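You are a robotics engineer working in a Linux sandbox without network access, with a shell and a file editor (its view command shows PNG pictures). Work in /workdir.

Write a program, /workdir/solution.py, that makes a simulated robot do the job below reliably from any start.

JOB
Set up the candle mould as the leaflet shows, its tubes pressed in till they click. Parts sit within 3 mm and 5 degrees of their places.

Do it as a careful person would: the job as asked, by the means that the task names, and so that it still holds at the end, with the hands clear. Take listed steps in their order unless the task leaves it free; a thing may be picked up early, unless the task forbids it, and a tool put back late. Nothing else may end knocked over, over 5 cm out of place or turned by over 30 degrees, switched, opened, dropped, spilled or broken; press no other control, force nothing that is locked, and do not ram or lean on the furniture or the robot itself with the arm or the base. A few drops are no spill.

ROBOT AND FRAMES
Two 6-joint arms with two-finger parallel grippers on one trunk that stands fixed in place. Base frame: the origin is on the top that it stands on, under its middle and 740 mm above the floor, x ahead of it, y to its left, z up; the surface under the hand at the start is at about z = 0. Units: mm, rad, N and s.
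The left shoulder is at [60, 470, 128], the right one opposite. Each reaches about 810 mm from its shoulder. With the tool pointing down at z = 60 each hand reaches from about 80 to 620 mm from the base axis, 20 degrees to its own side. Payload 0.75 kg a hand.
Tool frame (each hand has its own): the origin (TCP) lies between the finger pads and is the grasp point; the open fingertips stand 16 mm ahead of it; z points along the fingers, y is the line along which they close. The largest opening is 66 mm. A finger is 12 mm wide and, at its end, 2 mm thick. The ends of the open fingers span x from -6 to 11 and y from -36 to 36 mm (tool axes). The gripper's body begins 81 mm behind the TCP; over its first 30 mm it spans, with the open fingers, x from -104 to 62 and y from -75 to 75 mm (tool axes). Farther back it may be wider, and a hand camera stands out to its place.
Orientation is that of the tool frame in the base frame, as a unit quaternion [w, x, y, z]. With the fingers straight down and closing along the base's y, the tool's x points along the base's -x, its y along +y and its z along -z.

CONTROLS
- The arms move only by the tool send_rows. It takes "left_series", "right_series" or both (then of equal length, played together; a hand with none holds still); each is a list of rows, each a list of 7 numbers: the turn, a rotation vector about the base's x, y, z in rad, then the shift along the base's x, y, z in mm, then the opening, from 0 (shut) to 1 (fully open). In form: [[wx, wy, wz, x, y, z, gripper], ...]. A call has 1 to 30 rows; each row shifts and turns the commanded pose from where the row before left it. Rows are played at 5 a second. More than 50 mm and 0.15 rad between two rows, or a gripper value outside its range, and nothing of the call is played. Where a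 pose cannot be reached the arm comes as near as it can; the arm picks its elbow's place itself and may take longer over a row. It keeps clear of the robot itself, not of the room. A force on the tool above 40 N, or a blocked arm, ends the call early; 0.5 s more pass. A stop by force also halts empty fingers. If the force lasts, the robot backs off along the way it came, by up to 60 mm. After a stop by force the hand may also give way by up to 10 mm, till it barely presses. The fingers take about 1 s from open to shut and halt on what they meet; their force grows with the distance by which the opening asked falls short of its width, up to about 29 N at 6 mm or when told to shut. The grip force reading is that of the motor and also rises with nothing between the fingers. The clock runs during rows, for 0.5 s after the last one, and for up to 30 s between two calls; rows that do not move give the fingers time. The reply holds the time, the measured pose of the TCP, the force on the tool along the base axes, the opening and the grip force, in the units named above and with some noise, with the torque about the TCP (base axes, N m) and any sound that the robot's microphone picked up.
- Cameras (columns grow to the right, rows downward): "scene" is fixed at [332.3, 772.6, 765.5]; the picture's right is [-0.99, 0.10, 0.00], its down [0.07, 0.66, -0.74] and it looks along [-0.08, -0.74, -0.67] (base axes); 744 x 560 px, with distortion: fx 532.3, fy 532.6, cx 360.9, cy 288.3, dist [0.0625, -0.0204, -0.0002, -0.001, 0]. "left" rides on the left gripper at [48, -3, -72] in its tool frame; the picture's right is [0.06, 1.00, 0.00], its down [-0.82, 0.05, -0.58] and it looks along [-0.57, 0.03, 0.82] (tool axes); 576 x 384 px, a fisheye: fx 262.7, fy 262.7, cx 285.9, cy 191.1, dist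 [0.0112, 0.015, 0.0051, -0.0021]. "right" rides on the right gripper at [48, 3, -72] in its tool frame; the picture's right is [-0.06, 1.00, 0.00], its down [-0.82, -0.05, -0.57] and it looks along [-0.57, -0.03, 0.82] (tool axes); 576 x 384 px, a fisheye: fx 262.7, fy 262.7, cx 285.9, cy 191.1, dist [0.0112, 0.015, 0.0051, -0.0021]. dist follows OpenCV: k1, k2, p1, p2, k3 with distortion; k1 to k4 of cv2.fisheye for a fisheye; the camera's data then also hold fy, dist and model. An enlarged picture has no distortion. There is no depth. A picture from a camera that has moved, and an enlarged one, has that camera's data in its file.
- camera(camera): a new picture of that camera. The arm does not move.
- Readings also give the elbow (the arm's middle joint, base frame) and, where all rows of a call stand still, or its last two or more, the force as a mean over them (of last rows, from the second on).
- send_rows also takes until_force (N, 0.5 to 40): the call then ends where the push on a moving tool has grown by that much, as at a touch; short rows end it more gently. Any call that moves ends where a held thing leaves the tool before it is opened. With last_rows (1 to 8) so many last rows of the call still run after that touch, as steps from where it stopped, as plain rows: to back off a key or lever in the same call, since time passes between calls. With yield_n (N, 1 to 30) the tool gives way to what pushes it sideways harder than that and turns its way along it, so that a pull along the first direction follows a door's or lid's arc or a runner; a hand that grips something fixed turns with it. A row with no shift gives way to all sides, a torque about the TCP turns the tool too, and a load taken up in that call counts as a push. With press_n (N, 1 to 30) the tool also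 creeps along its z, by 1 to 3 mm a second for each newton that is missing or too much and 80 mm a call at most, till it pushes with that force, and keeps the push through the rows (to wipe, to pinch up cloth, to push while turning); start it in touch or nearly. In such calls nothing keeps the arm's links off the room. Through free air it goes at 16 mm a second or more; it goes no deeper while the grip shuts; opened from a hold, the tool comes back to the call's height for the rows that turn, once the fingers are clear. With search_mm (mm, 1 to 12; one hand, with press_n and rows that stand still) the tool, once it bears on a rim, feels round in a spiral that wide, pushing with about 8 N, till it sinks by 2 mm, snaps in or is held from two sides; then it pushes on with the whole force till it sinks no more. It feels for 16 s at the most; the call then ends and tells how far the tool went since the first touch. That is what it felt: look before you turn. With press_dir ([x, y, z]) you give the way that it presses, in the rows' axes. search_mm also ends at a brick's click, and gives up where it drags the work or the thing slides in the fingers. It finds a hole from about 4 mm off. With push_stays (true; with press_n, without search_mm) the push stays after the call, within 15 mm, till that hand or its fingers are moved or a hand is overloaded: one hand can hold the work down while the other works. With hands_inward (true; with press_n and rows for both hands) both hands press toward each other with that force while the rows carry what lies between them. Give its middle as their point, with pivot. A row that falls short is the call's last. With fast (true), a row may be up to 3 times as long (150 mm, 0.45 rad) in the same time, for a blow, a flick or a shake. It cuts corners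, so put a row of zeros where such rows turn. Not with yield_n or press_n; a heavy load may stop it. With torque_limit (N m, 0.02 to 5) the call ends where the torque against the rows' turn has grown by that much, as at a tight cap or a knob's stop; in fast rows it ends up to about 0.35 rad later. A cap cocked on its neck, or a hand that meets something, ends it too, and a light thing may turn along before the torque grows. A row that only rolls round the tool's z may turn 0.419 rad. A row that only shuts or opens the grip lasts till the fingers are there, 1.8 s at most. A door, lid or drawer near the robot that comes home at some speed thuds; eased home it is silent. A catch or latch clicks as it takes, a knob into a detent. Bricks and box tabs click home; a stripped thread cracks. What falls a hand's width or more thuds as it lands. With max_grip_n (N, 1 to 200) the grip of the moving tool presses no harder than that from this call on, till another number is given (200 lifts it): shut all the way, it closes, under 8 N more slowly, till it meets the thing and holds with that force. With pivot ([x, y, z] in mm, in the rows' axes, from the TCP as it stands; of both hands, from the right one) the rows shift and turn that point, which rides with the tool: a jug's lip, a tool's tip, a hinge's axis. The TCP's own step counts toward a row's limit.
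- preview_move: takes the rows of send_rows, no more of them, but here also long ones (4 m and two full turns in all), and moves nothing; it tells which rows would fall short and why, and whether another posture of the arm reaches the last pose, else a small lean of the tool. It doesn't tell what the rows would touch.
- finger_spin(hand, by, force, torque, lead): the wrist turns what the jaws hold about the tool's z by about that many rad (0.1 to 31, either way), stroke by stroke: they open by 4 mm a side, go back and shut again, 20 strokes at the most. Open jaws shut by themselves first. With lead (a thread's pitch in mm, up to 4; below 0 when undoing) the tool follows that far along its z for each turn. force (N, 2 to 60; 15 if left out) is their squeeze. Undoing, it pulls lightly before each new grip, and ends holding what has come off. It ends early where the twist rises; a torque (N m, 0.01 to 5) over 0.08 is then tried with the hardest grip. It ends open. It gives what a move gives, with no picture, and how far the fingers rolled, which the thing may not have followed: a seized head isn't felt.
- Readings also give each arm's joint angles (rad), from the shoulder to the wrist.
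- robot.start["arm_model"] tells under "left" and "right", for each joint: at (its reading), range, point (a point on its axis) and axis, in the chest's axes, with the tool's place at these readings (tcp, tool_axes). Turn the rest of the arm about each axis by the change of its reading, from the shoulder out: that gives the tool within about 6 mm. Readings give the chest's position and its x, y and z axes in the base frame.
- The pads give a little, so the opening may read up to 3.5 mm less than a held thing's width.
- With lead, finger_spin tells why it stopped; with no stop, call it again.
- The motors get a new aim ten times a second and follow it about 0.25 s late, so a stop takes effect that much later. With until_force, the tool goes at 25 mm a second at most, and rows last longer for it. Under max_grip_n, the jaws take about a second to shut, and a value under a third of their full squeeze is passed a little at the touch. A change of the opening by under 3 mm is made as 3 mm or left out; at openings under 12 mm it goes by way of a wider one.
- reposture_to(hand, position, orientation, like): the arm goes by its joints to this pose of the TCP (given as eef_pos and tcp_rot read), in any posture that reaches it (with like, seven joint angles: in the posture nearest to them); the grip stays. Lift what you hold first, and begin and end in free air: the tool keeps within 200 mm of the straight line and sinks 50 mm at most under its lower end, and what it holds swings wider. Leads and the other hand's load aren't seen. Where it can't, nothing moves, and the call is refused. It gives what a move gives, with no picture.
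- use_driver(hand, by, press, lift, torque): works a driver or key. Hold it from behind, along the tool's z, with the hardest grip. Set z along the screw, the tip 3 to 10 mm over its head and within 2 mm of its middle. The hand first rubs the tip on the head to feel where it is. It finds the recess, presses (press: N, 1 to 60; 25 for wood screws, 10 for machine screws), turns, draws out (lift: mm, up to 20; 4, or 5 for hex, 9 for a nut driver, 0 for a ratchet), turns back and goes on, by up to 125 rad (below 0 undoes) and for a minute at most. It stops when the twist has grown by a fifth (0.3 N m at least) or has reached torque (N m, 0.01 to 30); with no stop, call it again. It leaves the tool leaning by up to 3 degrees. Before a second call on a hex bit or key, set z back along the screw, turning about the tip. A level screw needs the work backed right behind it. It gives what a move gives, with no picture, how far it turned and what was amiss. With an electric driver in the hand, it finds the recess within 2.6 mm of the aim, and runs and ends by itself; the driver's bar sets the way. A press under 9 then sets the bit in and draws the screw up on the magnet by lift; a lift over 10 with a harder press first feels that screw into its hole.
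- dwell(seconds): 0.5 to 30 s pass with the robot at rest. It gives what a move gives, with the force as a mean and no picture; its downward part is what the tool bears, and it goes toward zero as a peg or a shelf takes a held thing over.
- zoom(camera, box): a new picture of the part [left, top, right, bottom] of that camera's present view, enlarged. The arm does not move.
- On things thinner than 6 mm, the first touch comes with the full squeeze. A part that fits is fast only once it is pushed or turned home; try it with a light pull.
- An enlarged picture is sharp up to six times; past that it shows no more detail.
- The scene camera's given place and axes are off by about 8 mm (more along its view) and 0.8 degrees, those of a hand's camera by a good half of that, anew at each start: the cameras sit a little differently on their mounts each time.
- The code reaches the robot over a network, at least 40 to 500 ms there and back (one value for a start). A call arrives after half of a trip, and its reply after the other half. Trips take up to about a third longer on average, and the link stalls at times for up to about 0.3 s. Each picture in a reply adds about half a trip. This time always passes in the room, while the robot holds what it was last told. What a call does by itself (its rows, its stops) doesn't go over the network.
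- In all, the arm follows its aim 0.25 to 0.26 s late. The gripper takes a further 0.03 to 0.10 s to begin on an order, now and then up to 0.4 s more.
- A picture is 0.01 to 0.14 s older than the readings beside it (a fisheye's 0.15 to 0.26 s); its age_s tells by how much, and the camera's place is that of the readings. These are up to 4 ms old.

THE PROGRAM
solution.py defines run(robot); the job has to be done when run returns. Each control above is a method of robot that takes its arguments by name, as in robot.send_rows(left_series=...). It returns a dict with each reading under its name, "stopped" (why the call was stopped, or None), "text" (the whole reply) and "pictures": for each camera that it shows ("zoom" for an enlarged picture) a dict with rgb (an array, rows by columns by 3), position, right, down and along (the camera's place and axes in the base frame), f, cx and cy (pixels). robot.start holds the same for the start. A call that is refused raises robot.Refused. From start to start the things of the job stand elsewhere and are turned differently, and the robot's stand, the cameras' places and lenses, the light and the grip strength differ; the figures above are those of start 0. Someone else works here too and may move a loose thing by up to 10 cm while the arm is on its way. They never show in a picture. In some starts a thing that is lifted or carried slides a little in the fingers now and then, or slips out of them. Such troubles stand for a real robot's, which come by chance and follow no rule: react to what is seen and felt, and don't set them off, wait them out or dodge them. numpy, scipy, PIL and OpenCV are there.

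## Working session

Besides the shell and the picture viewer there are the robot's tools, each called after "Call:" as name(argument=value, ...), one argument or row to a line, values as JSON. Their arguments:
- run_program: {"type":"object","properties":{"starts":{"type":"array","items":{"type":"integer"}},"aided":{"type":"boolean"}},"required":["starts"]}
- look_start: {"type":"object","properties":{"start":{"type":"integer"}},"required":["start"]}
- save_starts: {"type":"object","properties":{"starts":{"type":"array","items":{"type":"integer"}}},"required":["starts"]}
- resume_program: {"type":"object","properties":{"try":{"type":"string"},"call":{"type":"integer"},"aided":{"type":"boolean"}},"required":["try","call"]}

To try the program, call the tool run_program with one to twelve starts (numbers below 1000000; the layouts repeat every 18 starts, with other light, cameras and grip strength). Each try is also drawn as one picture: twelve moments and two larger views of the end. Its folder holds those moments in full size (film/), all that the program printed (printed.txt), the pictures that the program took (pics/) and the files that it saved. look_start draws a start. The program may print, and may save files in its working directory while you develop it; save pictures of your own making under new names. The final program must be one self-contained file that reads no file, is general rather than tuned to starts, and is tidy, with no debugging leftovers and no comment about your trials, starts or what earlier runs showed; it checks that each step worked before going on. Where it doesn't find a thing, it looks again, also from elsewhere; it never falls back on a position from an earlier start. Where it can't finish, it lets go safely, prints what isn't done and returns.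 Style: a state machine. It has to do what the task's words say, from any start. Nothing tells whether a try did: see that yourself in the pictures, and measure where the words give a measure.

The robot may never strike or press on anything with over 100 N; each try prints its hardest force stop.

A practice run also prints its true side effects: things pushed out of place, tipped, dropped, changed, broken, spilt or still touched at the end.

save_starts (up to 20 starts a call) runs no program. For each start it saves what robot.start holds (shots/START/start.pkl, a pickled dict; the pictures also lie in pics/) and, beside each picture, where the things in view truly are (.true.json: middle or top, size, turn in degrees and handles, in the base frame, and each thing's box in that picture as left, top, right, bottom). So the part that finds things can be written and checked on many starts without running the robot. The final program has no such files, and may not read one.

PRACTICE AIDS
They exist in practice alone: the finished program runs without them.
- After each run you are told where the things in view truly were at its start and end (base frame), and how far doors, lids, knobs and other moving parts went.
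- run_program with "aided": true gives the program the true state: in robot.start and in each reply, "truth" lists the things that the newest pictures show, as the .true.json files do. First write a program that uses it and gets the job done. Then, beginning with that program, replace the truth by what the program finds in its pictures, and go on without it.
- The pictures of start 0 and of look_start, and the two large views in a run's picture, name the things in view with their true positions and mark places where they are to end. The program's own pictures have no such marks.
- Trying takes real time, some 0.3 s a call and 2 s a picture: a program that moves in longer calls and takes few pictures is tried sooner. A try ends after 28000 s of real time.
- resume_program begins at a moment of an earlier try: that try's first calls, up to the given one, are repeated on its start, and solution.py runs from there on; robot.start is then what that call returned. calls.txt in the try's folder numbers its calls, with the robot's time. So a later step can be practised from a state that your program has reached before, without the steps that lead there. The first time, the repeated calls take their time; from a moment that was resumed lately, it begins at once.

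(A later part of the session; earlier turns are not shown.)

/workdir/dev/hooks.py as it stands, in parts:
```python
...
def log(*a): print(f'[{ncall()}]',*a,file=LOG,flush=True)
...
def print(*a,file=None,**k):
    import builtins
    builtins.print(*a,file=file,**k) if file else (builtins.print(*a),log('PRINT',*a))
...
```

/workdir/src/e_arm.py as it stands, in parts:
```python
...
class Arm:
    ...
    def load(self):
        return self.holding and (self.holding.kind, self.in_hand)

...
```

```bash
cd /workdir; grep -v "settle\|   fit" runs/022_start47/out.txt | cut -c1-220 | head -150
```

```text
[0] >> choose 1141s 
[0] >> press_down 1141s 
[10]    push 12 [-0.6  0.2 -0.2  0.2 -1.1 -3.2]  [0.45, 0.46, 8.34] 0.0 18.3 []
[11]    push 38 [-0.5  0.1 -0.2  0.2 -1.  -3.3]  [1.61, 2.15, 23.5] 0.0 17.7 ['heard: snap']
[13] >> choose 1177s 
[13] >> press_down 1177s 
[20]    push 12 [-0.5  0.1 -0.1  1.  -0.7 -2.8]  [1.47, 2.99, 9.81] 0.0 17.3 []
[21]    push 38 [-0.5  0.1 -0.1  0.9 -1.  -3.1]  [0.67, 2.05, 22.7] 0.0 17.7 []
[23] >> choose 1197s 
[23] >> press_down 1197s 
[33]    push 12 [ 0.3  0.3  0.2  0.2  0.9 -3.3]  [0.3, -0.19, 8.69] 0.0 16.5 []
[34]    push 38 [ 0.1  0.1  0.1  0.2  0.6 -3.3]  [1.05, -2.53, 24.42] 0.0 16.7 ['heard: snap']
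[36] PRINT press_down: a tube has come loose
[36] >> recover 1226s 
[36] >> choose 1226s 
[36] >> press_down 1226s 
[44]    push 12 [-0.4  0.1 -0.2 -0.1  0.2 -3.3]  [1.74, 2.99, 11.18] 0.0 17.1 []
[45]    push 38 [-0.5  0.2 -0.2 -0.2  0.  -3.6]  [0.7, 2.17, 23.45] 0.0 17.3 []
[47] >> choose 1252s 
[47] >> press_down 1252s 
[55]    push 12 [-0.5  0.3 -0.  -0.1 -1.9 -2.9]  [0.12, 0.93, 9.59] 0.0 17.9 []
[56]    push 38 [-0.7  0.4 -0.  -0.2 -2.2 -3.2]  [-1.15, -2.33, 20.99] 0.0 17.6 []
[58] >> choose 1273s 
[58] >> press_down 1273s 
[66]    push 12 [ 0.4  0.2  0.1 -0.4  0.4 -3.2]  [-0.67, 1.77, 7.18] 0.0 16.7 []
[67]    push 38 [ 0.4  0.2  0.1 -0.6  0.3 -3.3]  [0.99, -1.3, 22.86] 0.0 16.9 ['heard: snap']
[69] >> choose 1299s 
[69] >> finish 1299s 
[70] >> report 1304s 
[70] PRINT The candle mould is set up.
[75]    side 0 [-1.4  2.5 -0.2] [-2.0, 2.3, -1.2] []
[76]       pan moved [-0.7  0.6  0.1  1.3 -3.1 -0.1]
[77]    side 2 [ 0.3  1.9 -1.2] [-1.0, 4.7, -3.6] []
[78]       pan moved [-0.5  0.6  0.   1.3 -1.3  0. ]
[79]    side 4 [ 2.9  1.2 -1.8] [-0.8, 2.8, -3.0] []
[80]       pan moved [-0.5  0.7 -0.   1.2 -1.3  0.3]
[81]    side 6 [4.2 1.1 0.1] [-0.4, 1.5, -0.8] []
[82]       pan moved [-0.6  0.5 -0.   1.  -1.6  0.2]
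[83]    side 8 [5.7 0.7 0.1] [0.6, 0.1, -0.4] []
[84]       pan moved [-0.4  0.9 -0.4  1.5 -2.   0.1]
[85]    side 10 [6.2 0.1 0.3] [-2.4, 4.0, -2.7] []
[86]       pan moved [-0.4  1.  -0.6  2.4 -2.6  0.3]
[87]    side 12 [10.3  0.4  0.5] [-0.4, 2.3, -1.3] ['heard: pop']
[88]       pan moved [-0.6  2.5 -2.3  4.5  2.9  0.5]
[89]    side 14 [11.3  1.   0.3] [-3.8, 4.5, -2.6] []
[90]       pan moved [-0.8 -2.4 -2.7  6.   1.9 -0.9]
[91]    side 16 [12.8  2.1  0.6] [-4.6, 7.8, -5.3] []
[92]       pan moved [-0.1  0.2 -3.4  7.   0.2  0.6]
[93]    side 10 [9.7 0.6 1. ] [3.4, -7.6, 2.6] []
[94]       pan moved [-0.3 -0.8 -1.7  4.9  2.   0.4]
[95]    side 4 [ 3.4  0.1 -1.2] [4.0, -7.9, 1.7] []
[96]       pan moved [ 0.1  0.9 -0.2  2.7 -2.8  0.7]
[97]    side -3 [-2.  -0.7 -1.4] [5.5, -10.2, 2.4] []
[98]       pan moved [ 0.2  1.  -0.1  2.8 -3.   0.8]
[99]    up [-5.4  0.9 55.1] [-0.6, 0.6, -1.8] []
[99] >> choose 1346s 
[99] >> press_down 1346s 
[107]    push 12 [-0.4  0.2 -0.  -0.4 -1.3 -3.5]  [-2.37, -5.5, 5.71] 0.0 17.6 []
[108]    push 38 [-0.6  0.3 -0.  -0.5 -1.3 -4. ]  [-1.26, -2.57, 21.71] 0.0 17.1 ['heard: pop']
[110] PRINT press_down: a tube has come loose
[110] >> recover 1371s 
[110] >> choose 1371s 
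[110] >> press_down 1371s 
[116]    push 12 [-0.5  0.2 -0.3 -0.1  0.7 -3.3]  [2.01, 3.54, 12.05] 0.0 17.6 []
[117]    push 38 [-0.5  0.2 -0.3 -0.5  0.4 -3.6]  [-0.28, -0.44, 23.78] 0.0 17.9 []
[119] >> choose 1390s 
[119] >> press_down 1390s 
[128]    push 12 [-0.6  0.2 -0.1 -0.1 -0.7 -2.9]  [2.06, 4.1, 11.85] 0.0 17.4 []
[129]    push 38 [-1.   0.5  0.  -1.  -2.2 -3.5]  [-0.84, -1.84, 21.89] 0.0 17.7 []
[131] >> choose 1412s 
[131] >> press_down 1412s 
[139]    push 12 [ 0.5  0.1  0.1  0.1  0.7 -3.2]  [0.52, -1.06, 7.89] 0.0 16.8 []
[140]    push 38 [ 0.5  0.2  0.1 -0.   1.2 -4.6]  [1.18, -2.92, 24.18] 0.0 16.5 ['heard: snap']
[142] >> choose 1438s 
[142] >> finish 1438s 
[143] >> report 1442s 
[143] PRINT The candle mould is set up.
[148]    side 0 [ 0.3  0.8 -0.6] [0.0, 0.4, -1.7] []
[149]       pan moved [ 0.   0.5  0.1  0.1 -0.3 -0.6]
[150]    side 1 [ 0.5  0.5 -0.5] [-1.3, 3.1, -1.6] []
[151]       pan moved [-0.1  0.5  0.1  0.  -0.7 -0.5]
[152]    side 2 [ 0.2 -0.3 -0.2] [-3.0, 5.8, -4.4] ['heard: pop']
[153]       pan moved [-0.1  0.6  0.2 -0.3 -1.5 -0. ]
[154]    side 3 [-0.1 -0.8 -0.4] [-3.0, 6.9, -4.4] []
[155]       pan moved [-0.1  0.6  0.2 -0.4 -2.  -0.1]
[156]    side 4 [-0.1 -2.1 -0.2] [-4.3, 7.8, -4.5] []
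[157]       pan moved [ 0.   0.6  0.2 -0.1 -3.2  0.3]
[158]    side 5 [ 0.2 -4.1 -0.8] [0.2, 0.4, -1.4] []
[159]       pan moved [-0.1  0.5  0.1  0.1 -5.5  0.8]
[160]    side 6 [ 0.9 -4.3 -0.6] [0.8, 1.7, -1.0] []
[161]       pan moved [-0.1  0.8 -0.2  0.1 -5.7  0.9]
[162]    side 7 [ 0.5 -5.1 -0.5] [-1.3, 3.5, -1.7] []
[163]       pan moved [-0.1  1.2 -0.1 -0.2 -7.2  2.3]
[164]    side 8 [ 1.1 -7.  -0.4] [0.9, -2.0, 1.7] []
[165]       pan moved [-0.3  1.3 -0.4  0.1 -9.2  2.8]
[166]    side 10 [ 1.3 -8.8 -0.3] [1.6, -1.2, 1.6] []
[167]       pan moved [ -0.    1.2  -0.5  -0.1 -10.9   2.9]
[168]    side 4 [ 0.4 -5.4  0.3] [2.4, -5.0, 2.2] []
[169]       pan moved [-0.2  1.  -0.1 -0.3 -7.2  2.6]
[170]    side -3 [-0.5  2.5  0.7] [-0.4, 0.4, -1.2] []
[171]       pan moved [-0.1  0.6 -0.  -0.  -0.4  1. ]
[172]    up [-0.4  4.7 55.3] [1.6, -2.8, 1.6] []
[172] >> choose 1485s 
[172] >> press_down 1485s 
[182]    push 12 [-0.3  0.1 -0.2  0.5  0.5 -3.1]  [2.23, 4.44, 9.74] 0.0 18.1 []
[183]    push 38 [-0.5  0.3 -0.2  0.6 -0.4 -4.1]  [-0.6, -1.32, 19.34] 0.0 17.4 ['heard: snap']
[185] >> choose 1515s 
[185] >> press_down 1515s 
[193]    push 12 [-0.4  0.  -0.3  0.8 -0.5 -3.4]  [-0.09, -1.36, 7.78] 0.0 17.6 []
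[194]    push 38 [-0.5  0.1 -0.3  0.6 -1.  -4.3]  [-1.38, -3.37, 20.1] 0.0 17.3 ['heard: snap, pop']
[196] PRINT press_down: a tube has come loose
[196] >> recover 1536s 
[196] >> choose 1536s 
[196] >> press_down 1536s 
[205]    push 12 [-0.3 -0.  -0.3  0.7  0.1 -3.2]  [-0.84, -1.72, 7.47] 0.0 17.7 []
[206]    push 38 [-0.3  0.1 -0.3  0.5  0.2 -3.4]  [0.69, 1.08, 22.81] 0.0 17.5 ['heard: snap']
[208] >> choose 1559s 
[208] >> press_down 1559s 
[216]    push 12 [-0.5  0.  -0.1 -0.1 -1.1 -2.8]  [-0.24, -0.6, 7.17] 0.0 17.7 []
[217]    push 38 [-0.6  0.2 -0.1 -0.3 -1.5 -3.3]  [-1.08, -2.43, 21.5] 0.0 17.6 ['heard: pop']
[219] PRINT press_down: a tube has come loose
[219] >> recover 1580s 
[219] >> choose 1580s 
[219] >> press_down 1580s 
[225]    push 12 [-0.4  0.1  0.1  0.4 -0.4 -3.6]  [-1.48, -2.36, 6.07] 0.0 18.0 []
[226]    push 38 [-0.5  0.2  0.1  0.2 -0.4 -3.9]  [-1.46, -2.69, 20.37] 0.0 17.2 []
[228] >> choose 1598s 
[228] >> press_down 1598s 
[235]    push 12 [-0.5  0.2 -0.  -0.4 -1.5 -3.6]  [-0.28, -1.14, 8.12] 0.0 17.7 []
[236]    push 38 [-0.6  0.2 -0.1 -0.6 -1.7 -4. ]  [-0.54, -1.71, 22.59] 0.0 17.6 []
[238] >> choose 1617s 
[238] >> press_down 1617s 
[245]    push 12 [ 0.5  0.2 -0.2 -1.2  1.7 -3.4]  [-0.38, 0.32, 5.8] 0.0 16.7 []
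[246]    push 38 [ 0.9  0.3 -0.2 -1.2  1.6 -4.8]  [-1.25, 2.79, 18.41] 0.0 17.3 ['heard: snap']
[248] >> choose 1642s 
[248] >> finish 1642s 
[249] >> report 1646s 
[249] PRINT The candle mould is set up.
```

```bash
cd /workdir; cat src/e_arm.py src/f_room.py
```

```text
# ------------------------------------------------------------------ the arms

UPPER_ARM, FOREARM, HAND = np.array([59.55, 0, 300.0]), 300.0, 199.7
# The wrist always bends the same way and the elbow stays bent, so no path meets a singular posture.
JOINT_LOW = np.array([-2.4, -1.4, 0.5, -2.95, 0.3, -2.95])
JOINT_HIGH = np.array([2.4, 1.15, 2.9, 2.95, 2.05, 2.95])
FULL_GAP = 66.0
DROOP = np.array([2.5, 2.2, 2.5, 4, 6, 60]) * 1e-3            # rad that a joint gives for each N m
STICTION = np.array([4.5, 2, 6.8, 6, 3.5, 6.5]) * 1e-3      # rad that it trails its aim unloaded
STICTION_LOAD = np.array([0, 1.5, 0.87, 0, 0, 0]) * 1e-3    # and for each N m on it


class Arm:
    """Kinematics of one arm. Joint angles q are true ones: the motors' readings plus offsets."""

    def __init__(self, name, start):
        self.name, self.side = name, 1 if name == "left" else -1
        self.shoulder = np.add(start["chest position"], start["arm_model"][name]["point"][1])
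        self.offset = np.zeros(6)
        self.lens = start["pictures"][name]
        self.read(start)
        self.given_mount = inv(self.reading) @ camera_pose(self.lens)
        self.mount = self.given_mount
        self.grip = min(self.gap / FULL_GAP, 1.0)
        self.holding = self.in_hand = None
        self.lag_error = np.zeros((6, 2))
        self.lag_doubt = np.tile(np.diag([3e-3, 1.5e-3]) ** 2, (6, 1, 1))
        self.guess_aim(self.motors + self.lag(self.q, 0))

    def read(self, reply):
        w, x, y, z = reply[f"{self.name}_tcp_rot"]
        self.reading = pose(reply[f"{self.name}_eef_pos"], Rotation.from_quat([x, y, z, w]).as_matrix())
        self.motors = np.array(reply[f"{self.name}_joint angles"])[[0, 1, 3, 4, 5, 6]]
        self.motors[[0, 3, 5]] *= -self.side
        self.motors = self.motors_at(self.reading)
        self.gap = reply[f"{self.name}_opening"]

    def motors_at(self, reading):
        """The motors' angles, more finely than they are reported, where the pose tells them."""
        fine = self.solve(reading, limited=False)
        return fine if np.abs(fine - self.motors).max() < 0.03 else self.motors

    @property
    def q(self):
        return self.motors + self.offset

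    @property
    def tool(self):
        return self.chain(self.q)[0]

    @property
    def carried(self):
        """The pose of the part that it holds, or held last."""
        return self.tool @ self.in_hand

    @property
    def load(self):
        return self.holding and (self.holding.kind, self.in_hand)

    def chain(self, q):
        """The tool's pose, the elbow, the wrist and the joints' axes."""
        q = np.moveaxis(np.asarray(q, float), -1, 0)
        waist = spin(2, q[0])
        fore = waist @ spin(1, q[1] + q[2])
        elbow = self.shoulder + waist @ spin(1, q[1]) @ UPPER_ARM
        wrist = elbow + FOREARM * fore[..., 2]
        rolled = fore @ spin(2, q[3])
        turn = rolled @ spin(1, q[4]) @ spin(2, q[5])
        axes = (waist[..., 2], waist[..., 1], waist[..., 1], fore[..., 2], rolled[..., 1], turn[..., 2])
        return pose(wrist + HAND * turn[..., 2], turn), elbow, wrist, np.stack(axes, -2)

    def solve(self, T, limited=True):
        """Joint angles for tool poses; NaN where there are none."""
        x, y, z = np.moveaxis(T[..., :3, 3] - HAND * T[..., :3, 2] - self.shoulder, -1, 0)
        upper, crook = np.linalg.norm(UPPER_ARM), np.arctan2(UPPER_ARM[0], UPPER_ARM[2])
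        cos = (x * x + y * y + z * z - upper ** 2 - FOREARM ** 2) / (2 * upper * FOREARM)
        bend = np.arccos(np.where(np.abs(cos) < 1, cos, np.nan))
        lean = np.arctan2(np.hypot(x, y), z) - np.arctan2(FOREARM * np.sin(bend), upper + FOREARM * cos)
        waist = np.arctan2(y, x)
        M = np.swapaxes(spin(2, waist) @ spin(1, lean + bend), -1, -2) @ T[..., :3, :3]
        q = np.stack([waist, lean - crook, bend + crook, np.arctan2(M[..., 1, 2], M[..., 0, 2]),
                      np.arccos(np.clip(M[..., 2, 2], -1, 1)), np.arctan2(M[..., 2, 1], -M[..., 2, 0])], -1)
        if limited:
            q = np.where(((q >= JOINT_LOW) & (q <= JOINT_HIGH)).all(-1, keepdims=True), q, np.nan)
        return q

    def torques(self, q, force, point, last=5):
        """N m about each joint, from a force (N) at a point of the link after joint `last`."""
        _, elbow, wrist, axes = self.chain(q)
        pivots = np.array([self.shoulder, self.shoulder, elbow, wrist, wrist, wrist])
        return (np.cross(point - pivots, force) * axes).sum(1) / 1000 * (np.arange(6) <= last)

    def lag(self, q, way):
        """How far the aim must lie from q for each joint to stop there when it comes that way."""
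        tool, elbow, wrist, _ = self.chain(q)
        weights = ((7.8, 0.3 * self.shoulder + 0.7 * elbow, 1), (7.4, 0.45 * elbow + 0.55 * wrist, 2),
                   (8.8, apply(tool, (-10, 0, -115)), 5))
        load = sum(self.torques(q, -Z * weight, point, last) for weight, point, last in weights)
        middle = self.lag_error[:, 0] - DROOP * load
        return middle + way * (STICTION + STICTION_LOAD * np.abs(load) + self.lag_error[:, 1])

    def learn_lag(self, aim, way, travel):
        """Improve the lag from where a free move ended (a small Kalman filter for each joint)."""
        miss = aim - self.motors - self.lag(self.q, way)
        if self.unsure:
            self.aim, self.unsure = self.aim - miss * np.abs(way), self.unsure - 1
            return
        for j in np.flatnonzero(way):
            doubt = self.lag_doubt[j] + np.diag([0.6e-3 + 3e-3 * min(travel, 1), 0.3e-3]) ** 2
            seen = np.array([1, way[j]])
            gain = doubt @ seen / (seen @ doubt @ seen + 0.8e-3 ** 2)
            self.lag_error[j] += gain * np.clip(miss[j], -0.02, 0.02)
            self.lag_doubt[j] = doubt - np.outer(gain, seen @ doubt)
        self.lag_error[:, 1] = np.clip(self.lag_error[:, 1], -0.7 * STICTION, 0.008)

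    def guess_aim(self, aim):
        """The robot has set its own aim; the next two free moves tell where exactly."""
        self.aim, self.unsure = aim.copy(), 2

    def balls(self, q, gap=None):
        """Centres and radii of balls that fill the gripper, then the wrist, forearm and upper arm."""
        tool, elbow, wrist, _ = self.chain(q)
        hand = hand_balls(self.gap if gap is None else gap)
        links = [apply(tool, [(-8, 0, -150)])[..., 0, :], wrist]
        links += [wrist + (elbow - wrist) * t for t in np.linspace(0.15, 1, 7)]
        links += [elbow + (self.shoulder - elbow) * t for t in np.linspace(0.17, 0.85, 5)]
        centres = np.concatenate([apply(tool, hand[:, :3]), np.stack(links, -2)], -2)
        return centres, np.r_[hand[:, 3], 42, 45, np.full(12, 38)]


def ball_gaps(centres, radii, other_centres, other_radii):
    apart = np.linalg.norm(centres[..., :, None, :] - other_centres[..., None, :, :], axis=-1)
    return (apart - radii[:, None] - other_radii).min((-1, -2))


class Stopped(Exception):
    """A move ended early."""


class Rig:
    """The robot's two arms and cameras."""
    STILL = 6e-4    # rad: a joint that is this near its goal is left alone

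    def __init__(self, robot):
        self.robot = robot
        self.arms = [Arm(name, robot.start) for name in ("left", "right")]
        self.heard = set()

    def other(self, arm):
        return self.arms[arm is self.arms[0]]

    def call(self, control, **arguments):
        try:
            reply = getattr(self.robot, control)(**arguments)
        except self.robot.Refused as refusal:
            raise Stopped(f"the robot refuses: {refusal}") from refusal
        for line in reply["text"].splitlines():
            if line.startswith("heard"):
                self.heard.update(line.replace(",", " ").split())
        return reply

    def has_heard(self, sound):
        """Has there been such a sound since this was last asked?"""
        heard = sound in self.heard
        self.heard.discard(sound)
        return heard

    def play(self, arm, aims, grip=None):
        """Lead the motors' aim through these joint angles, one row for each where it can."""
        arm.grip = arm.grip if grip is None else grip
        steps = []
        for last, aim in zip([arm.aim, *aims], aims):
            turn = twist_between(arm.chain(last)[0], arm.chain(aim)[0])
            pieces = int(max(np.linalg.norm(turn[:3]) / 0.14, np.linalg.norm(turn[3:]) / 47)) + 1
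            steps += list(np.linspace(last, aim, pieces + 1)[1:])
        for chunk in np.array_split(steps, -(-len(steps) // 30)):
            poses = arm.chain(np.vstack([arm.aim, chunk]))[0]
            rows = [[*map(float, twist_between(a, b)), float(arm.grip)] for a, b in zip(poses, poses[1:])]
            reply = self.call("send_rows", **{f"{arm.name}_series": rows})
            arm.aim = chunk[-1]
            for each in self.arms:
                each.read(reply)
            if reply["stopped"]:
                arm.guess_aim(arm.motors)
                raise Stopped(reply["stopped"])

    def follow(self, arm, path, free=True):
        """Move through joint angles, a row apart, aiming ahead by each joint's stiction."""
        start = last = arm.q
        way, aims = np.zeros(6), []
        for q in path:
            moving = np.abs(q - last) > self.STILL
            way, last = np.where(moving, np.sign(q - last), way), np.where(moving, q, last)
            aims.append(q - arm.offset + arm.lag(q, way))
        self.play(arm, [*aims, aims[-1], aims[-1], path[-1] - arm.offset + arm.lag(path[-1], 0)])
        if free:
            arm.learn_lag(aims[-1], way, np.abs(path[-1] - start).max())

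    def travel(self, arm, corners, speed=36.0):
        """Move along straight pieces in joint space, starting and ending gently."""
        dense = np.vstack([np.linspace(a, b, 40, endpoint=False)
                           for a, b in zip([arm.q, *corners], corners)] + [corners[-1]])
        places = arm.chain(dense)[0][:, :3, 3]
        cost = np.maximum(np.linalg.norm(np.diff(places, axis=0), axis=1) / speed,
                          np.abs(np.diff(dense, axis=0)).max(1) / 0.11)
        clock = np.r_[0, np.cumsum(cost + 1e-9)]
        steps = np.arange(int(clock[-1]) + 3)
        pace = np.minimum(1, 0.4 * np.minimum(steps + 1, steps[::-1] + 0.7))
        times = np.cumsum(pace) / pace.sum() * clock[-1]
        self.follow(arm, np.array([np.interp(times, clock, joint) for joint in dense.T]).T)

    def line(self, arm, goal, speed=12.0, free=True):
        """Move the tool straight to a pose."""
        start = arm.tool
        move = twist_between(start, goal)
        count = int(max(np.linalg.norm(move[3:]) / speed, np.linalg.norm(move[:3]) / 0.06)) + 1
        path = arm.solve(np.array([twisted(start, move * (k + 1) / count) for k in range(count)]), False)
        if not np.abs(np.diff(np.vstack([arm.q, path]), axis=0)).max() < 0.6:
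            raise Stopped("the arm cannot follow that line")
        self.follow(arm, path, free)

    def settle(self, arm, goal, point, within, loose, tries=4):
        """Correct the pose till a point of the tool is where the goal puts it, less strictly along `loose`."""
        for _ in range(tries):
            off = apply(arm.tool, point) - apply(goal, point)
            off -= 0.65 * loose * (off @ loose)
            if np.linalg.norm(off) < within and np.linalg.norm(twist_between(arm.tool, goal)[:3]) < 0.6 * DEG:
                return
            self.line(arm, goal)

    def push(self, arm, goal, force, point, rows=6):
        """Aim so far beyond a pose that the soft joints press with about this force at the point."""
        q = arm.solve(goal, False)
        torque = arm.torques(q, force, point)
        aim = q - arm.offset + arm.lag(q, np.tanh(torque / 0.3)) + DROOP * torque
        self.play(arm, [*np.linspace(arm.aim, aim, rows + 1)[1:], aim, aim])

    def relax(self, arm):
        """Stop pressing: aim at where the arm is."""
        self.play(arm, np.linspace(arm.aim, arm.motors + arm.lag(arm.q, 0), 4)[1:])

    def set_gap(self, arm, gap):
        if abs(gap / FULL_GAP - arm.grip) > 0.01:
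            self.play(arm, [arm.aim] * 3, grip=gap / FULL_GAP)

    def view(self, arm, around=None):
        """The hand camera's whole picture, or an enlarged one that holds the points given."""
        if around is None:
            picture = self.call("camera", camera=arm.name)["pictures"][arm.name]
        else:
            uv = lens_project(arm.lens, apply(inv(arm.tool @ arm.mount), around))
            size = np.array(arm.lens["rgb"].shape[1::-1])
            low, high = np.clip(uv.min(0) - 6, 0, size - 40), np.clip(uv.max(0) + 6, 40, size)
            box = [*np.minimum(low, high - 40), *np.maximum(high, low + 40)]
            picture = self.call("zoom", camera=arm.name, box=[int(v) for v in box])["pictures"]["zoom"]
        view = View(picture)
        view.arm, view.gap, view.motors = arm, arm.gap, arm.motors_at(view.T @ inv(arm.given_mount))
        view.other_arm = self.other(arm).balls(self.other(arm).q)
        return place_view(view)


def place_view(view):
    """Give a hand camera's view its pose, by the arm's present calibration."""
    view.tool = view.arm.chain(view.motors + view.arm.offset)[0]
    view.T = view.tool @ view.arm.mount
    view.fingers = (finger_shape(view.gap), view.tool)
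    return view


# ------------------------------------------------------------------ keeping clear

TALLEST, SAFE_HEIGHT = 265.0, 160.0     # of anything on the table, and of the loose parts
REARMOST = -250.0       # no part of an arm goes farther back than the robot itself stands
TABLE_TRUST = 8.0       # the fingers may come this much nearer to the table than to anything on it


class Room:
    """What stands on the table, and ways for an arm between it."""

    def __init__(self, rig):
        self.rig, self.things, self.table = rig, [], None
        self.fixed = [(MAST, np.eye(4))] + [(ARM_FOOT, pose(a.shoulder * (1, 1, 0))) for a in rig.arms]
        self.random = np.random.default_rng(0)

    def all(self, kind):
        return [thing for thing in self.things if thing.kind == kind]

    def one(self, kind):
        return next(iter(self.all(kind)), None)

    def scenery(self, *without):
        return [(thing.shape, thing.T) for thing in self.things if thing not in without]

    def overlaps(self, thing):
        """Would the thing stand inside another? Only pins stand in their block."""
        centre, radius = thing.shape.bounds()
        points = apply(thing.T, np.vstack([centre, centre + 0.8 * (thing.shape.points[::5] - centre)]))
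        others = [t for t in self.things if {t.kind, thing.kind} != {"pin", "pin block"}]
        return any(shape.distance(apply(inv(T), points)).min() < -1.5 or np.linalg.norm(
            apply(T, shape.bounds()[0]) - points[0]) < 15 for shape, T in self.fixed + [(t.shape, t.T) for t in others])

    def is_free(self, thing, T, margin=-3.0):
        """Is there room for a part at that pose, between the loose things or, with a margin, all things?"""
        balls = PART_BALLS[thing.kind]
        others = [(t.shape, t.T) for t in self.things if t is not thing and (
            margin > 0 or t.slot is None and t.kind in PART_BALLS)]
        return all(shape.room_for(apply(inv(place) @ T, balls[:, :3]), balls[:, 3]) > margin
                   for shape, place in self.fixed + others)

    def clearance(self, arm, q, gap=None, load=None, handled=None, gone=None, floor=0.0, other_arm=True):
        """The least room (mm) around the arm in each posture.

        load: a part's kind and pose in the hand. handled: a thing that the fingers may touch.
        gone: a thing that will have been taken away by then.
        """
        q = np.asarray(q)
        out = np.full(q.shape[:-1], -np.inf)
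        valid = ~np.isnan(q).any(-1)
        if not valid.any():
            return out
        centres, radii = arm.balls(q[valid], gap)
        links, link_radii = centres[:, -12:], radii[-12:]
        centres, radii = centres[:, :-5], radii[:-5]
        if load:
            balls = PART_BALLS[load[0]]
            carried = apply(arm.chain(q[valid])[0] @ load[1], balls[:, :3])
            centres, radii = np.concatenate([carried, centres], 1), np.r_[balls[:, 3], radii]
        bulky = radii > 12.5
        above = centres[..., 2] - radii - np.broadcast_to(floor, valid.shape)[valid][:, None]
        above += np.where(bulky, 0, np.clip(4 * above, 0, TABLE_TRUST))
        room = np.minimum(above.min(1), (links[..., 0] - link_radii).min(1) - REARMOST)
        for shape, T in self.fixed + self.scenery(arm.holding, handled, gone):
            room = np.minimum(room, shape.room_for(apply(inv(T), centres), radii))
        if handled:
            room = np.minimum(room, handled.shape.room_for(apply(inv(handled.T), centres[:, bulky]), radii[bulky]))
        bulky[-9:] = False
        room = np.minimum(room, 22 + ball_gaps(centres[:, bulky], radii[bulky], links[:, :7], link_radii[:7]))
        room = np.minimum(room, ball_gaps(centres[:, :-7], radii[:-7], links[:, 7:], link_radii[7:]))
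        if other_arm:
            other = self.rig.other(arm)
            room = np.minimum(room, ball_gaps(centres, radii, *other.balls(other.q)) - 20)
        out[valid] = room
        return out

    def route(self, arm, goal, margin, floor):
        """Corners of a clear way in joint space, or None. Near its ends it may be as tight as they are."""
        load, ends = arm.load, np.array([arm.q, goal])
        end_places = arm.chain(ends)[0][:, :3, 3]
        end_room = self.clearance(arm, ends, load=load)
        end_height = self.clearance(arm, ends, load=load, floor=floor)

        def clear(a, b):
            q = np.linspace(a, b, int(np.abs(b - a).max() / 0.035) + 3)
            apart = arm.chain(q)[0][:, None, :3, 3] - end_places
            need = np.minimum(margin, (end_room - 2 + 0.2 * np.linalg.norm(apart, axis=-1)).min(1))
            height = np.minimum(0, (end_height - 3 + 0.6 * np.linalg.norm(apart[..., :2], axis=-1)).min(1))
            return (self.clearance(arm, q, load=load, floor=floor + height - need) >= need).all()

        def raised(q):
            tool = arm.chain(q)[0]
            inward = unit((arm.shoulder - tool[:3, 3]) * (1, 1, 0))
            lifts = [Z * up + inward * back for up in (40, 90, 150, 220) for back in (0, 40, 90)]
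            found = arm.solve(shifted(tool, np.array(lifts)))
            return [q] + [p for p in found[~np.isnan(found).any(1)] if clear(q, p)]

        if clear(*ends):
            return [goal]
        starts, goals = raised(ends[0]), raised(goal)
        ways = [[a, b] for a in starts for b in goals]
        for _ in range(80):
            a, b = (side[self.random.integers(len(side))] for side in (starts, goals))
            via = (a + b) / 2 + self.random.normal((0, -0.4, 0, 0, 0, 0), (0.3, 0.3, 0.3, 0.6, 0.4, 0.6))
            ways.append([a, np.clip(via, JOINT_LOW, JOINT_HIGH), b])
        weights = np.array([3, 3, 2, 1, 1, 0.5])
        ways.sort(key=lambda way: np.linalg.norm(np.diff([ends[0], *way, goal], axis=0) * weights, axis=1).sum())
        for way in ways:
            if all(clear(a, b) for a, b in zip(way, way[1:])):
                return [*way, goal]
        return None

    def go(self, arm, goal, floor=None):
        """Travel above the height of loose things where that can be done: they may have been moved."""
        floor = floor or (SAFE_HEIGHT if self.things else TALLEST)
        for margin, level in ((25, floor), (12, floor), (15, floor - 60), (8, floor - 110)):
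            corners = self.route(arm, goal, margin, level)
            if corners:
                return self.rig.travel(arm, corners)
        raise Stopped("there is no clear way")

    def viewpoints(self, arm, eye, target, floor=0.0):
        """Postures that put the hand's camera at the eye, looking at the target."""
        camera = pose(eye, turn_onto(-Z, np.subtract(target, eye)) @ spin(0, np.pi))
        q = arm.solve(camera @ pose(turn=spin(2, np.arange(0, 360, 10) * DEG)) @ inv(arm.mount))
        return q[self.clearance(arm, q, floor=floor, other_arm=False) > 10]
```

```bash
cd /workdir; tail -1 runs/022_start47/out.txt | cut -c1-1500; for r in runs/015_* runs/019* runs/020* runs/021*; do echo $r; tail -1 $r/out.txt | cut -c1-700; done
```

```text
[249] PRINT The candle mould is set up.
runs/015_start36
[242] END real 751 cpu 94 heard []
runs/015_start37
[344] END real 920 cpu 89 heard [(75, 'heard: snap'), (123, 'heard: snap'), (155, 'heard: snap'), (227, 'heard: pop'), (228, 'heard: snap'), (243, 'heard: pop'), (340, 'heard: pop'), (341, 'heard: snap')]
runs/015_start40
[336] END real 860 cpu 89 heard [(89, 'heard: snap'), (120, 'heard: snap'), (152, 'heard: snap')]
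runs/015_start42
[47]    fit4 examine tube 0.82 n188 m0.49 [-0.   0.   0.9  2.4  3.5  1.5]
runs/015_start44
[323] END real 868 cpu 80 heard [(76, 'heard: snap'), (114, 'heard: snap'), (147, 'heard: snap')]
runs/015_start47
[525] END real 1214 cpu 122 heard [(90, 'heard: snap'), (126, 'heard: snap'), (215, 'heard: snap'), (287, 'heard: pop'), (288, 'heard: snap'), (307, 'heard: pop, pop'), (308, 'heard: snap'), (377, 'heard: pop, pop'), (378, 'heard: snap'), (394, 'heard: pop')]
runs/019_start47

runs/020_start47

runs/021_start47
[84] PRINT The candle mould is set up.
```

```bash
cd /workdir; cat src/c_parts.py; cat dev/rec.py; cat tmp/txt.py
```

```text
# ------------------------------------------------------------------ the mould and its surroundings

SLOTS = (-60.0, 0.0, 60.0)      # sockets and holes, along the x of the base, pan, bar and blocks
SOCKET_FLOOR, SOCKET_RIM = 20.0, 35.7
TUBE_LENGTH, FLANGE_TOP = 120.0, 114.0
SADDLE_FLOOR, SADDLE_TOP = 14.8, 24.5
BAR_HEIGHT = 17.7
PIN_SHAFT, PIN_LENGTH = 130.0, 148.0
PIN_BLOCK_TOP, PIN_IN_BLOCK = 50.0, 5.5
ROUND = ("tube", "pin")


def both(a):
    return -a, a


def base_shape():
    shape = Shape().box(both(104.7), both(42.1), (0, 18.2), edges="top")
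    shape.rectangle(*both(104.9), *both(41.9), 1.1)
    shape.box(both(125), both(10), (0, 4), edges="")
    for x in SLOTS:
        shape.cylinder(x, 17.9, (SOCKET_FLOOR, SOCKET_RIM), bore=13.15)
        shape.circle(x, 14.7, SOCKET_RIM).circle(x, 13.15, SOCKET_RIM - 1.9)
    return shape


def tube_shape():
    shape = Shape(2.5).cylinder(0, 12.95, (1.6, 110), edges="foot sides").cylinder(0, 16.45, (110, FLANGE_TOP))
    shape.cylinder(0, 13, (FLANGE_TOP, TUBE_LENGTH - 1), bore=10, edges="")
    return shape.circle(0, 11.96, TUBE_LENGTH).circle(0, 10.05, TUBE_LENGTH)


def pan_shape():
    shape = Shape(2.5).box(both(94.6), both(26.55), (0, 1.2), [(x, 0, 13.7) for x in SLOTS], "foot")
    shape.box(both(94.6), both(26.55), (0.8, 4.8), [(x, 0, 15) for x in SLOTS], "")
    for x in SLOTS:
        shape.circle(x, 13.7, 1).circle(x, 15, 4.8)
    for k in (-1, 1):
        shape.box(both(93.6), (24.1 * k, 26.55 * k), (0, 15.7), edges="top")
        shape.box((91.15 * k, 94.7 * k), both(24), (0, 22.5), edges="")
        shape.box((79.6 * k, 91.15 * k), both(13.1), (3, SADDLE_FLOOR), edges="")
        for x, y, z in ((79.6, 8.4, SADDLE_FLOOR), (91.15, 24, 22.5), (94.7, 24, SADDLE_TOP)):
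            shape.line((x * k, -y, z), (x * k, y, z))
        for j in (-1, 1):
            shape.box((79.6 * k, 91.15 * k), (8.45 * j, 13.1 * j), (3, 22.5), edges="")
            for y, z in ((8.45, 22.5), (10.5, SADDLE_TOP), (13.05, SADDLE_TOP)):
                shape.line((79.6 * k, y * j, z), (91.15 * k, y * j, z))
    return shape


def bar_shape():
    shape = Shape(2.5).box(both(90.5), both(8.05), (0, BAR_HEIGHT), [(x, 0, 4.4) for x in SLOTS])
    shape.box(both(90), both(7.5), (0, BAR_HEIGHT - 2.1), [(x, 0, 2.4) for x in SLOTS], "")
    for x in SLOTS:
        shape.circle(x, 4.4, BAR_HEIGHT).circle(x, 2.4, BAR_HEIGHT - 2.1).circle(x, 2.4, 0)
    return shape


def pin_shape():
    shape = Shape(2.0).cylinder(0, 1.9, (2.5, PIN_SHAFT), edges="foot sides")
    shape.cylinder(0, 7.8, (PIN_SHAFT, PIN_LENGTH - 3), edges="sides")
    return shape.circle(0, 7.8, PIN_SHAFT, 48).circle(0, 5.9, PIN_LENGTH, 36)


def block_shape(length, height, hole):
    shape = Shape().box(both(length / 2), both(25), (0, height))
    for x in SLOTS:
        shape.circle(x, hole, height)
    return shape


def leaflet_shape():
    side = ((-96.5, 0), (39, 265), (96.5, 0))
    shape = Shape(8).hull([(x, y, z) for x in both(210) for y, z in side])
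    return shape.line(*[(x, *side[k]) for x, k in ((-210, 0), (210, 0), (210, 1), (-210, 1), (-210, 0))])


def finger_shape(gap):
    """Both fingers in the tool's axes, with the edges that the hand's own camera sees."""
    shape = Shape(1.0)
    sections = ((15.5, -1.5, 8.3, 0, 1.6), (-12, -11.6, 13.7, 2.7, 14), (-30, -18.2, 21, 4.5, 23),
                (-48, -25, 28, 6.3, 26), (-72, -18, 20, 7, 26))
    for k in (-1, 1):
        def at(x, y, z):
            return x, k * (gap / 2 + y), z
        shape.line(at(8.32, -0.06, 15.5), at(-1.55, -0.06, 15.5), at(-16.39, 4.06, -25))
        shape.line(at(8.32, 1.58, 15.5), at(13.67, 13.94, -12))
        shape.hull([at(x, y, z) for z, x0, x1, y0, y1 in sections for x in (x0, x1) for y in (y0, y1)])
    return shape.box((-20, 20), both(75), (-96, -72), edges="")


def hand_balls(gap):
    """Balls (x, y, z, radius) that fill the gripper, in the tool's axes; the bulky parts padded."""
    finger = [(x, y, z, r) for z, xs, y, r in (
        (14.7, (-0.8, 7.5), 0.9, 0.9), (8, (-2.3, 7.6), 2.8, 2.2), (0, (-3.6, 7.6), 5, 3.7),
        (-10, (-5.5, 8), 7.8, 5.5), (-22, (-8, 10), 11.5, 8), (-38, (-13, 1, 16), 14.5, 12),
        (-58, (-10, 10), 15, 14)) for x in xs]
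    body = [(x, y, -84, 18) for x in (-8, 8) for y in range(-63, 64, 21)]
    body += [(30, 0, -80, 13), (48, 0, -79, 18), (-15, 0, -112, 35), (-50, 0, -120, 22),
             (-88, 8, -112, 32), (-88, -8, -112, 32)]
    return np.array([(x, k * (gap / 2 + y), z, r) for k in (-1, 1) for x, y, z, r in finger] + body)


def ball_row(a, b, radius, count):
    return np.c_[np.linspace(a, b, count), np.full(count, radius)]


SHAPES = {"base": base_shape(), "tube": tube_shape(), "pan": pan_shape(), "bar": bar_shape(),
          "pin": pin_shape(), "tube block": block_shape(180, 22, 14),
          "pin block": block_shape(170, PIN_BLOCK_TOP, 3.3), "leaflet": leaflet_shape()}
SHAPES["stand"] = SHAPES["base"].joined(*[(SHAPES["tube"], (x, 0, SOCKET_FLOOR)) for x in SLOTS])
PART_BALLS = {
    "tube": np.vstack([ball_row((0, 0, 10), (0, 0, 95), 14, 7), [(0, 0, 108, 18)]]),
    "pan": np.vstack([ball_row((-84, y, 12), (84, y, 12), 15, 9) for y in both(14)]),
    "bar": ball_row((-83, 0, 9), (83, 0, 9), 11, 13),
    "pin": np.vstack([ball_row((0, 0, 3), (0, 0, 125), 5, 14), [(0, 0, 139, 11)]])}
# How each thing can lie on the table, seen from a frame under its middle with x along it.
LYING_TUBE = pose((-60, 0, 12.95), spin(1, 88.2 * DEG))
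RESTS = {kind: [np.eye(4)] for kind in SHAPES}
RESTS["tube"] = [LYING_TUBE, flat_pose(0, 0, np.pi) @ LYING_TUBE]
RESTS["pin"] = [pose((-74, 0, 1.9), spin(1, 87.4 * DEG))]
RESTS["pan"].append(pose(Z * SADDLE_TOP, spin(0, np.pi)))
RESTS["bar"] += [pose(Z * height / 2, spin(0, roll * DEG)) @ pose(-Z * BAR_HEIGHT / 2)
                 for roll, height in ((90, 16.1), (-90, 16.1), (180, BAR_HEIGHT))]
MAST = Shape().cylinder(0, 50, (0, 46), edges="").cylinder(0, 38, (0, 90), edges="").hull(
    [(x + 24 * np.cos(a), 24 * np.sin(a), z) for x, z in ((3, 60), (-170, 600))
     for a in np.arange(8) * np.pi / 4])
ARM_FOOT = Shape().cylinder(0, 108, (0, 20), edges="").cylinder(0, 66, (0, 150), edges="").box(
    (-190, 0), both(55), (0, 75), edges="")


@dataclass(eq=False)
class Thing:
    kind: str
    T: np.ndarray
    slot: float = None      # where along the base it has been set in; None while it is loose
    sure: bool = False      # has a close look told which way round it lies?
    home: bool = False      # of a tube: has it been pressed home?

    @property
    def shape(self):
        return SHAPES[self.kind]

    @property
    def upright(self):
        return self.T[2, 2] > 0.9

    @property
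    def middle(self):
        return apply(self.T, Z * {"tube": TUBE_LENGTH / 2, "pin": PIN_LENGTH - 9}.get(self.kind, 10))
import pickle,time,os,glob
class Rec:
    def __init__(s,robot): s.r=robot; s.log=[]; s.Refused=robot.Refused; s.start=robot.start; s.add('start',{},robot.start)
    def add(s,n,k,r):
        d={a:b for a,b in r.items() if a!='pictures'}
        d['pictures']={c:{a:b for a,b in p.items() if a!='rgb' or n=='start'} for c,p in r.get('pictures',{}).items()}
        s.log.append((n,k,d))
    def __getattr__(s,n):
        def f(**k):
            try: r=getattr(s.r,n)(**k)
            except s.Refused as e:
                s.log.append((n,k,{'refused':str(e),'pictures':{}})); raise
            s.add(n,k,r); return r
        return f
    def save(s): pickle.dump(s.log,open('log.pkl','wb'))
def rundir(run):
    if isinstance(run,int): return sorted(glob.glob(f'/workdir/runs/*_start{run}'))[-1]
    return f'/workdir/runs/{run}'
def load_log(run):
    import cv2
    d=rundir(run); L=pickle.load(open(d+'/log.pkl','rb'))
    files=sorted([f for f in glob.glob(d+'/pics/*.png') if not os.path.basename(f).startswith('000_')],key=lambda f:int(os.path.basename(f).split('_')[0]))
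    need=[(i,c,p) for i,(n,k,r) in enumerate(L) for c,p in r['pictures'].items() if 'rgb' not in p]
    for (i,c,p),f in zip(need,files[-len(need):]):
        assert f.endswith(c+'.png'),(i,c,f)
        p['rgb']=cv2.imread(f)[:,:,::-1]; p['file']=f
    return L
class End(BaseException): pass
class Replay:
    class Refused(Exception): pass
    def __init__(s,run,stop=None): s.log=load_log(run); s.start=s.log[0][2]; s.i=0; s.stop=stop or len(s.log)-1
    def __getattr__(s,n):
        def f(**k):
            if s.i>=s.stop: raise End('end of log')
            s.i+=1; m,kk,r=s.log[s.i]
            if m!=n: raise End(f'diverged at {s.i}: {n} vs {m}')
            if 'refused' in r: raise s.Refused(r['refused'])
            return r
        return f
import pickle,sys
L=pickle.load(open(f'/workdir/runs/{sys.argv[1]}/log.pkl','rb'))
for i in map(int,sys.argv[2:]):
    n,k,r=L[i]; print(i,n,{a:(b if not a.endswith('series') else len(b)) for a,b in k.items()}); print(r.get('text'))
```

```bash
cd /workdir; cat > tmp/heard.py <<'E'
import pickle,sys
for run in sys.argv[1:]:
    L=pickle.load(open(f'{run}/log.pkl','rb'))
    print(run,[(i,l[7:]) for i,(n,k,r) in enumerate(L) for l in r.get('text','').split('\n') if 'heard' in l])
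E
python3 tmp/heard.py runs/022_start47 runs/021_start47 runs/020_start47 runs/019_start47; grep -n "^\[2[12][0-9]\]\|^\[24[0-9]\]\|^\[33[0-9]\]\|^\[34[0-9]\]" runs/015_start37/out.txt | cut -c1-200 | head -70
```

```text
runs/022_start47 [(11, 'snap'), (34, 'snap'), (35, 'pop'), (67, 'snap'), (87, 'pop'), (108, 'pop'), (140, 'snap'), (152, 'pop'), (183, 'snap'), (194, 'snap, pop'), (206, 'snap'), (217, 'pop'), (246, 'snap')]
runs/021_start47 []
runs/020_start47 []
runs/019_start47 []
148:[212]    settle 1.3 -> [-0.3  0.5 -0.9] [ 0.1 -0.  -0. ] 2
149:[214] >> carry 459s 
150:[215]    fit66 measure_held bar 0.95 n292 m0.71 [-0.6 -0.2  0.  -0.6 -0.6 -0.3]
151:[217] >> set_in 472s 
152:[218]    fit67 measure_held bar 0.95 n292 m0.71 [-0.1 -0.4 -0.   0.1  0.1  0.2]
153:[218]    fit68 measure pan 0.93 n239 m0.68 [ 0.  -0.1  0.1 -1.9 -0.2  1.3]
154:[223]    settle 1.5 -> [-1.1 -0.5  0.5] [-0.2  0.2 -0.1] 3
155:[224]    fit69 measure_held bar 0.95 n288 m0.68 [-0.  -0.3 -0.   0.1  0.   0.1]
156:[224]    fit70 measure pan 0.89 n231 m0.67 [-0.1  0.1  0.1 -1.7  0.3  1.2]
157:[225]    settle 0.4 -> [-0.1  0.3 -0.3] [ 0.3 -0.   0.1] 0
158:[226]    fit71 measure_held bar 0.95 n288 m0.68 [-0.  0.  0. -0.  0. -0.]
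159:[226]    fit72 measure pan 0.91 n227 m0.68 [-0.1 -0.   0.1 -1.9  0.3  1.2]
160:[226]    lined [ 0.3  0.   0.1  0.1  0.2 14.4] [0.5, 0.6, -0.7] 15.2 33.1 []
161:[227]    lowered False [-0.6 -0.1  0.1  0.8 -1.6  4.5] [-0.1, 0.4, 2.8] 15.2 33.1 ['heard: pop']
162:[227] PRINT set_in: the bar does not go in
163:[227] >> recover 488s 
164:[228] >> carry 490s 
165:[229]    fit73 measure_held bar 0.92 n286 m0.68 [-2.6 -0.  -0.1  0.  -0.5  0.2]
172:[241]    settle 1.1 -> [-0.3 -0.7  0.1] [-0.1  0.   0. ] 3
173:[242]    fit78 measure_held bar 0.95 n284 m0.68 [-0.   0.  -0.  -0.   0.   0.1]
174:[242]    fit79 measure pan 0.92 n224 m0.69 [-0.1 -0.  -0.  -1.6  0.4  1.3]
175:[242]    lined [-0.2  0.   0.  -0.  -0.9 15.1] [1.1, -0.8, -0.2] 15.2 32.6 []
176:[243]    lowered True [-0.4 -0.2  0.4  1.  -0.8  4. ] [-0.6, 1.3, 1.5] 15.2 33.2 ['heard: pop']
177:[243] >> release 514s 
178:[246]    fit80 measure pan 0.88 n388 m0.64 [-0.2  0.5 -0.  -1.6  0.2  1.6]
179:[246]    fit81 measure bar 0.96 n302 m0.72 [ 0.5 -0.7 -0.4 -0.3  0.9 -3.8]
180:[246]    inspect True bar [0. 0. 0. 0. 0. 0.]
181:[246] >> choose 519s 
182:[246] >> take 519s ('right', 'pin', array([  95., -309.,  144.]), -60.0, np.float64(8.4), np.float64(35.6))
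235:[331] >> set_in 712s 
236:[332]    fit107 measure_held pin 0.94 n155 m0.65 [-0.1  0.1  0.  -0.2 -0.1  0.1]
237:[332]    fit108 measure bar 0.94 n210 m0.69 [ 0.4 -0.1  0.2 -2.1 -0.7  2.2]
238:[336]    settle 1.8 -> [ 0.1 -0.1  0.2] [0.  0.  0.1] 2
239:[337]    fit109 measure_held pin 0.94 n155 m0.65 [ 0.   0.   0.  -0.1  0.1  0.1]
240:[337]    fit110 measure bar 0.93 n204 m0.68 [ 0.4 -0.3  0.2 -1.9 -0.6  2. ]
241:[337]    lined [  0.1   0.    0.   -0.2  -0.1 135.5] [-0.7, -0.5, -1.6] 14.3 33.1 []
242:[340]    lowered True [ 0.  -0.   0.1  0.7  0.4  1.8] [-1.6, 2.0, 1.7] 14.3 33.7 ['heard: pop']
243:[340] >> release 731s 
244:[343]    fit111 measure bar 0.93 n192 m0.68 [-0.2 -0.3  0.2 -1.5 -0.6  2.7]
245:[343]    fit112 measure pin 0.94 n53 m0.50 [-0.7  0.4  0.  -1.  -1.1  0.6]
246:[343]    inspect True pin [0. 0. 0. 0. 0. 0.]
247:[343] >> choose 736s 
248:[343] >> finish 736s 
249:[344] END real 920 cpu 89 heard [(75, 'heard: snap'), (123, 'heard: snap'), (155, 'heard: snap'), (227, 'heard: pop'), (228, 'heard: snap'), (243, 'heard: pop'), (340, 'heard: pop'), (341, 'heard:
```

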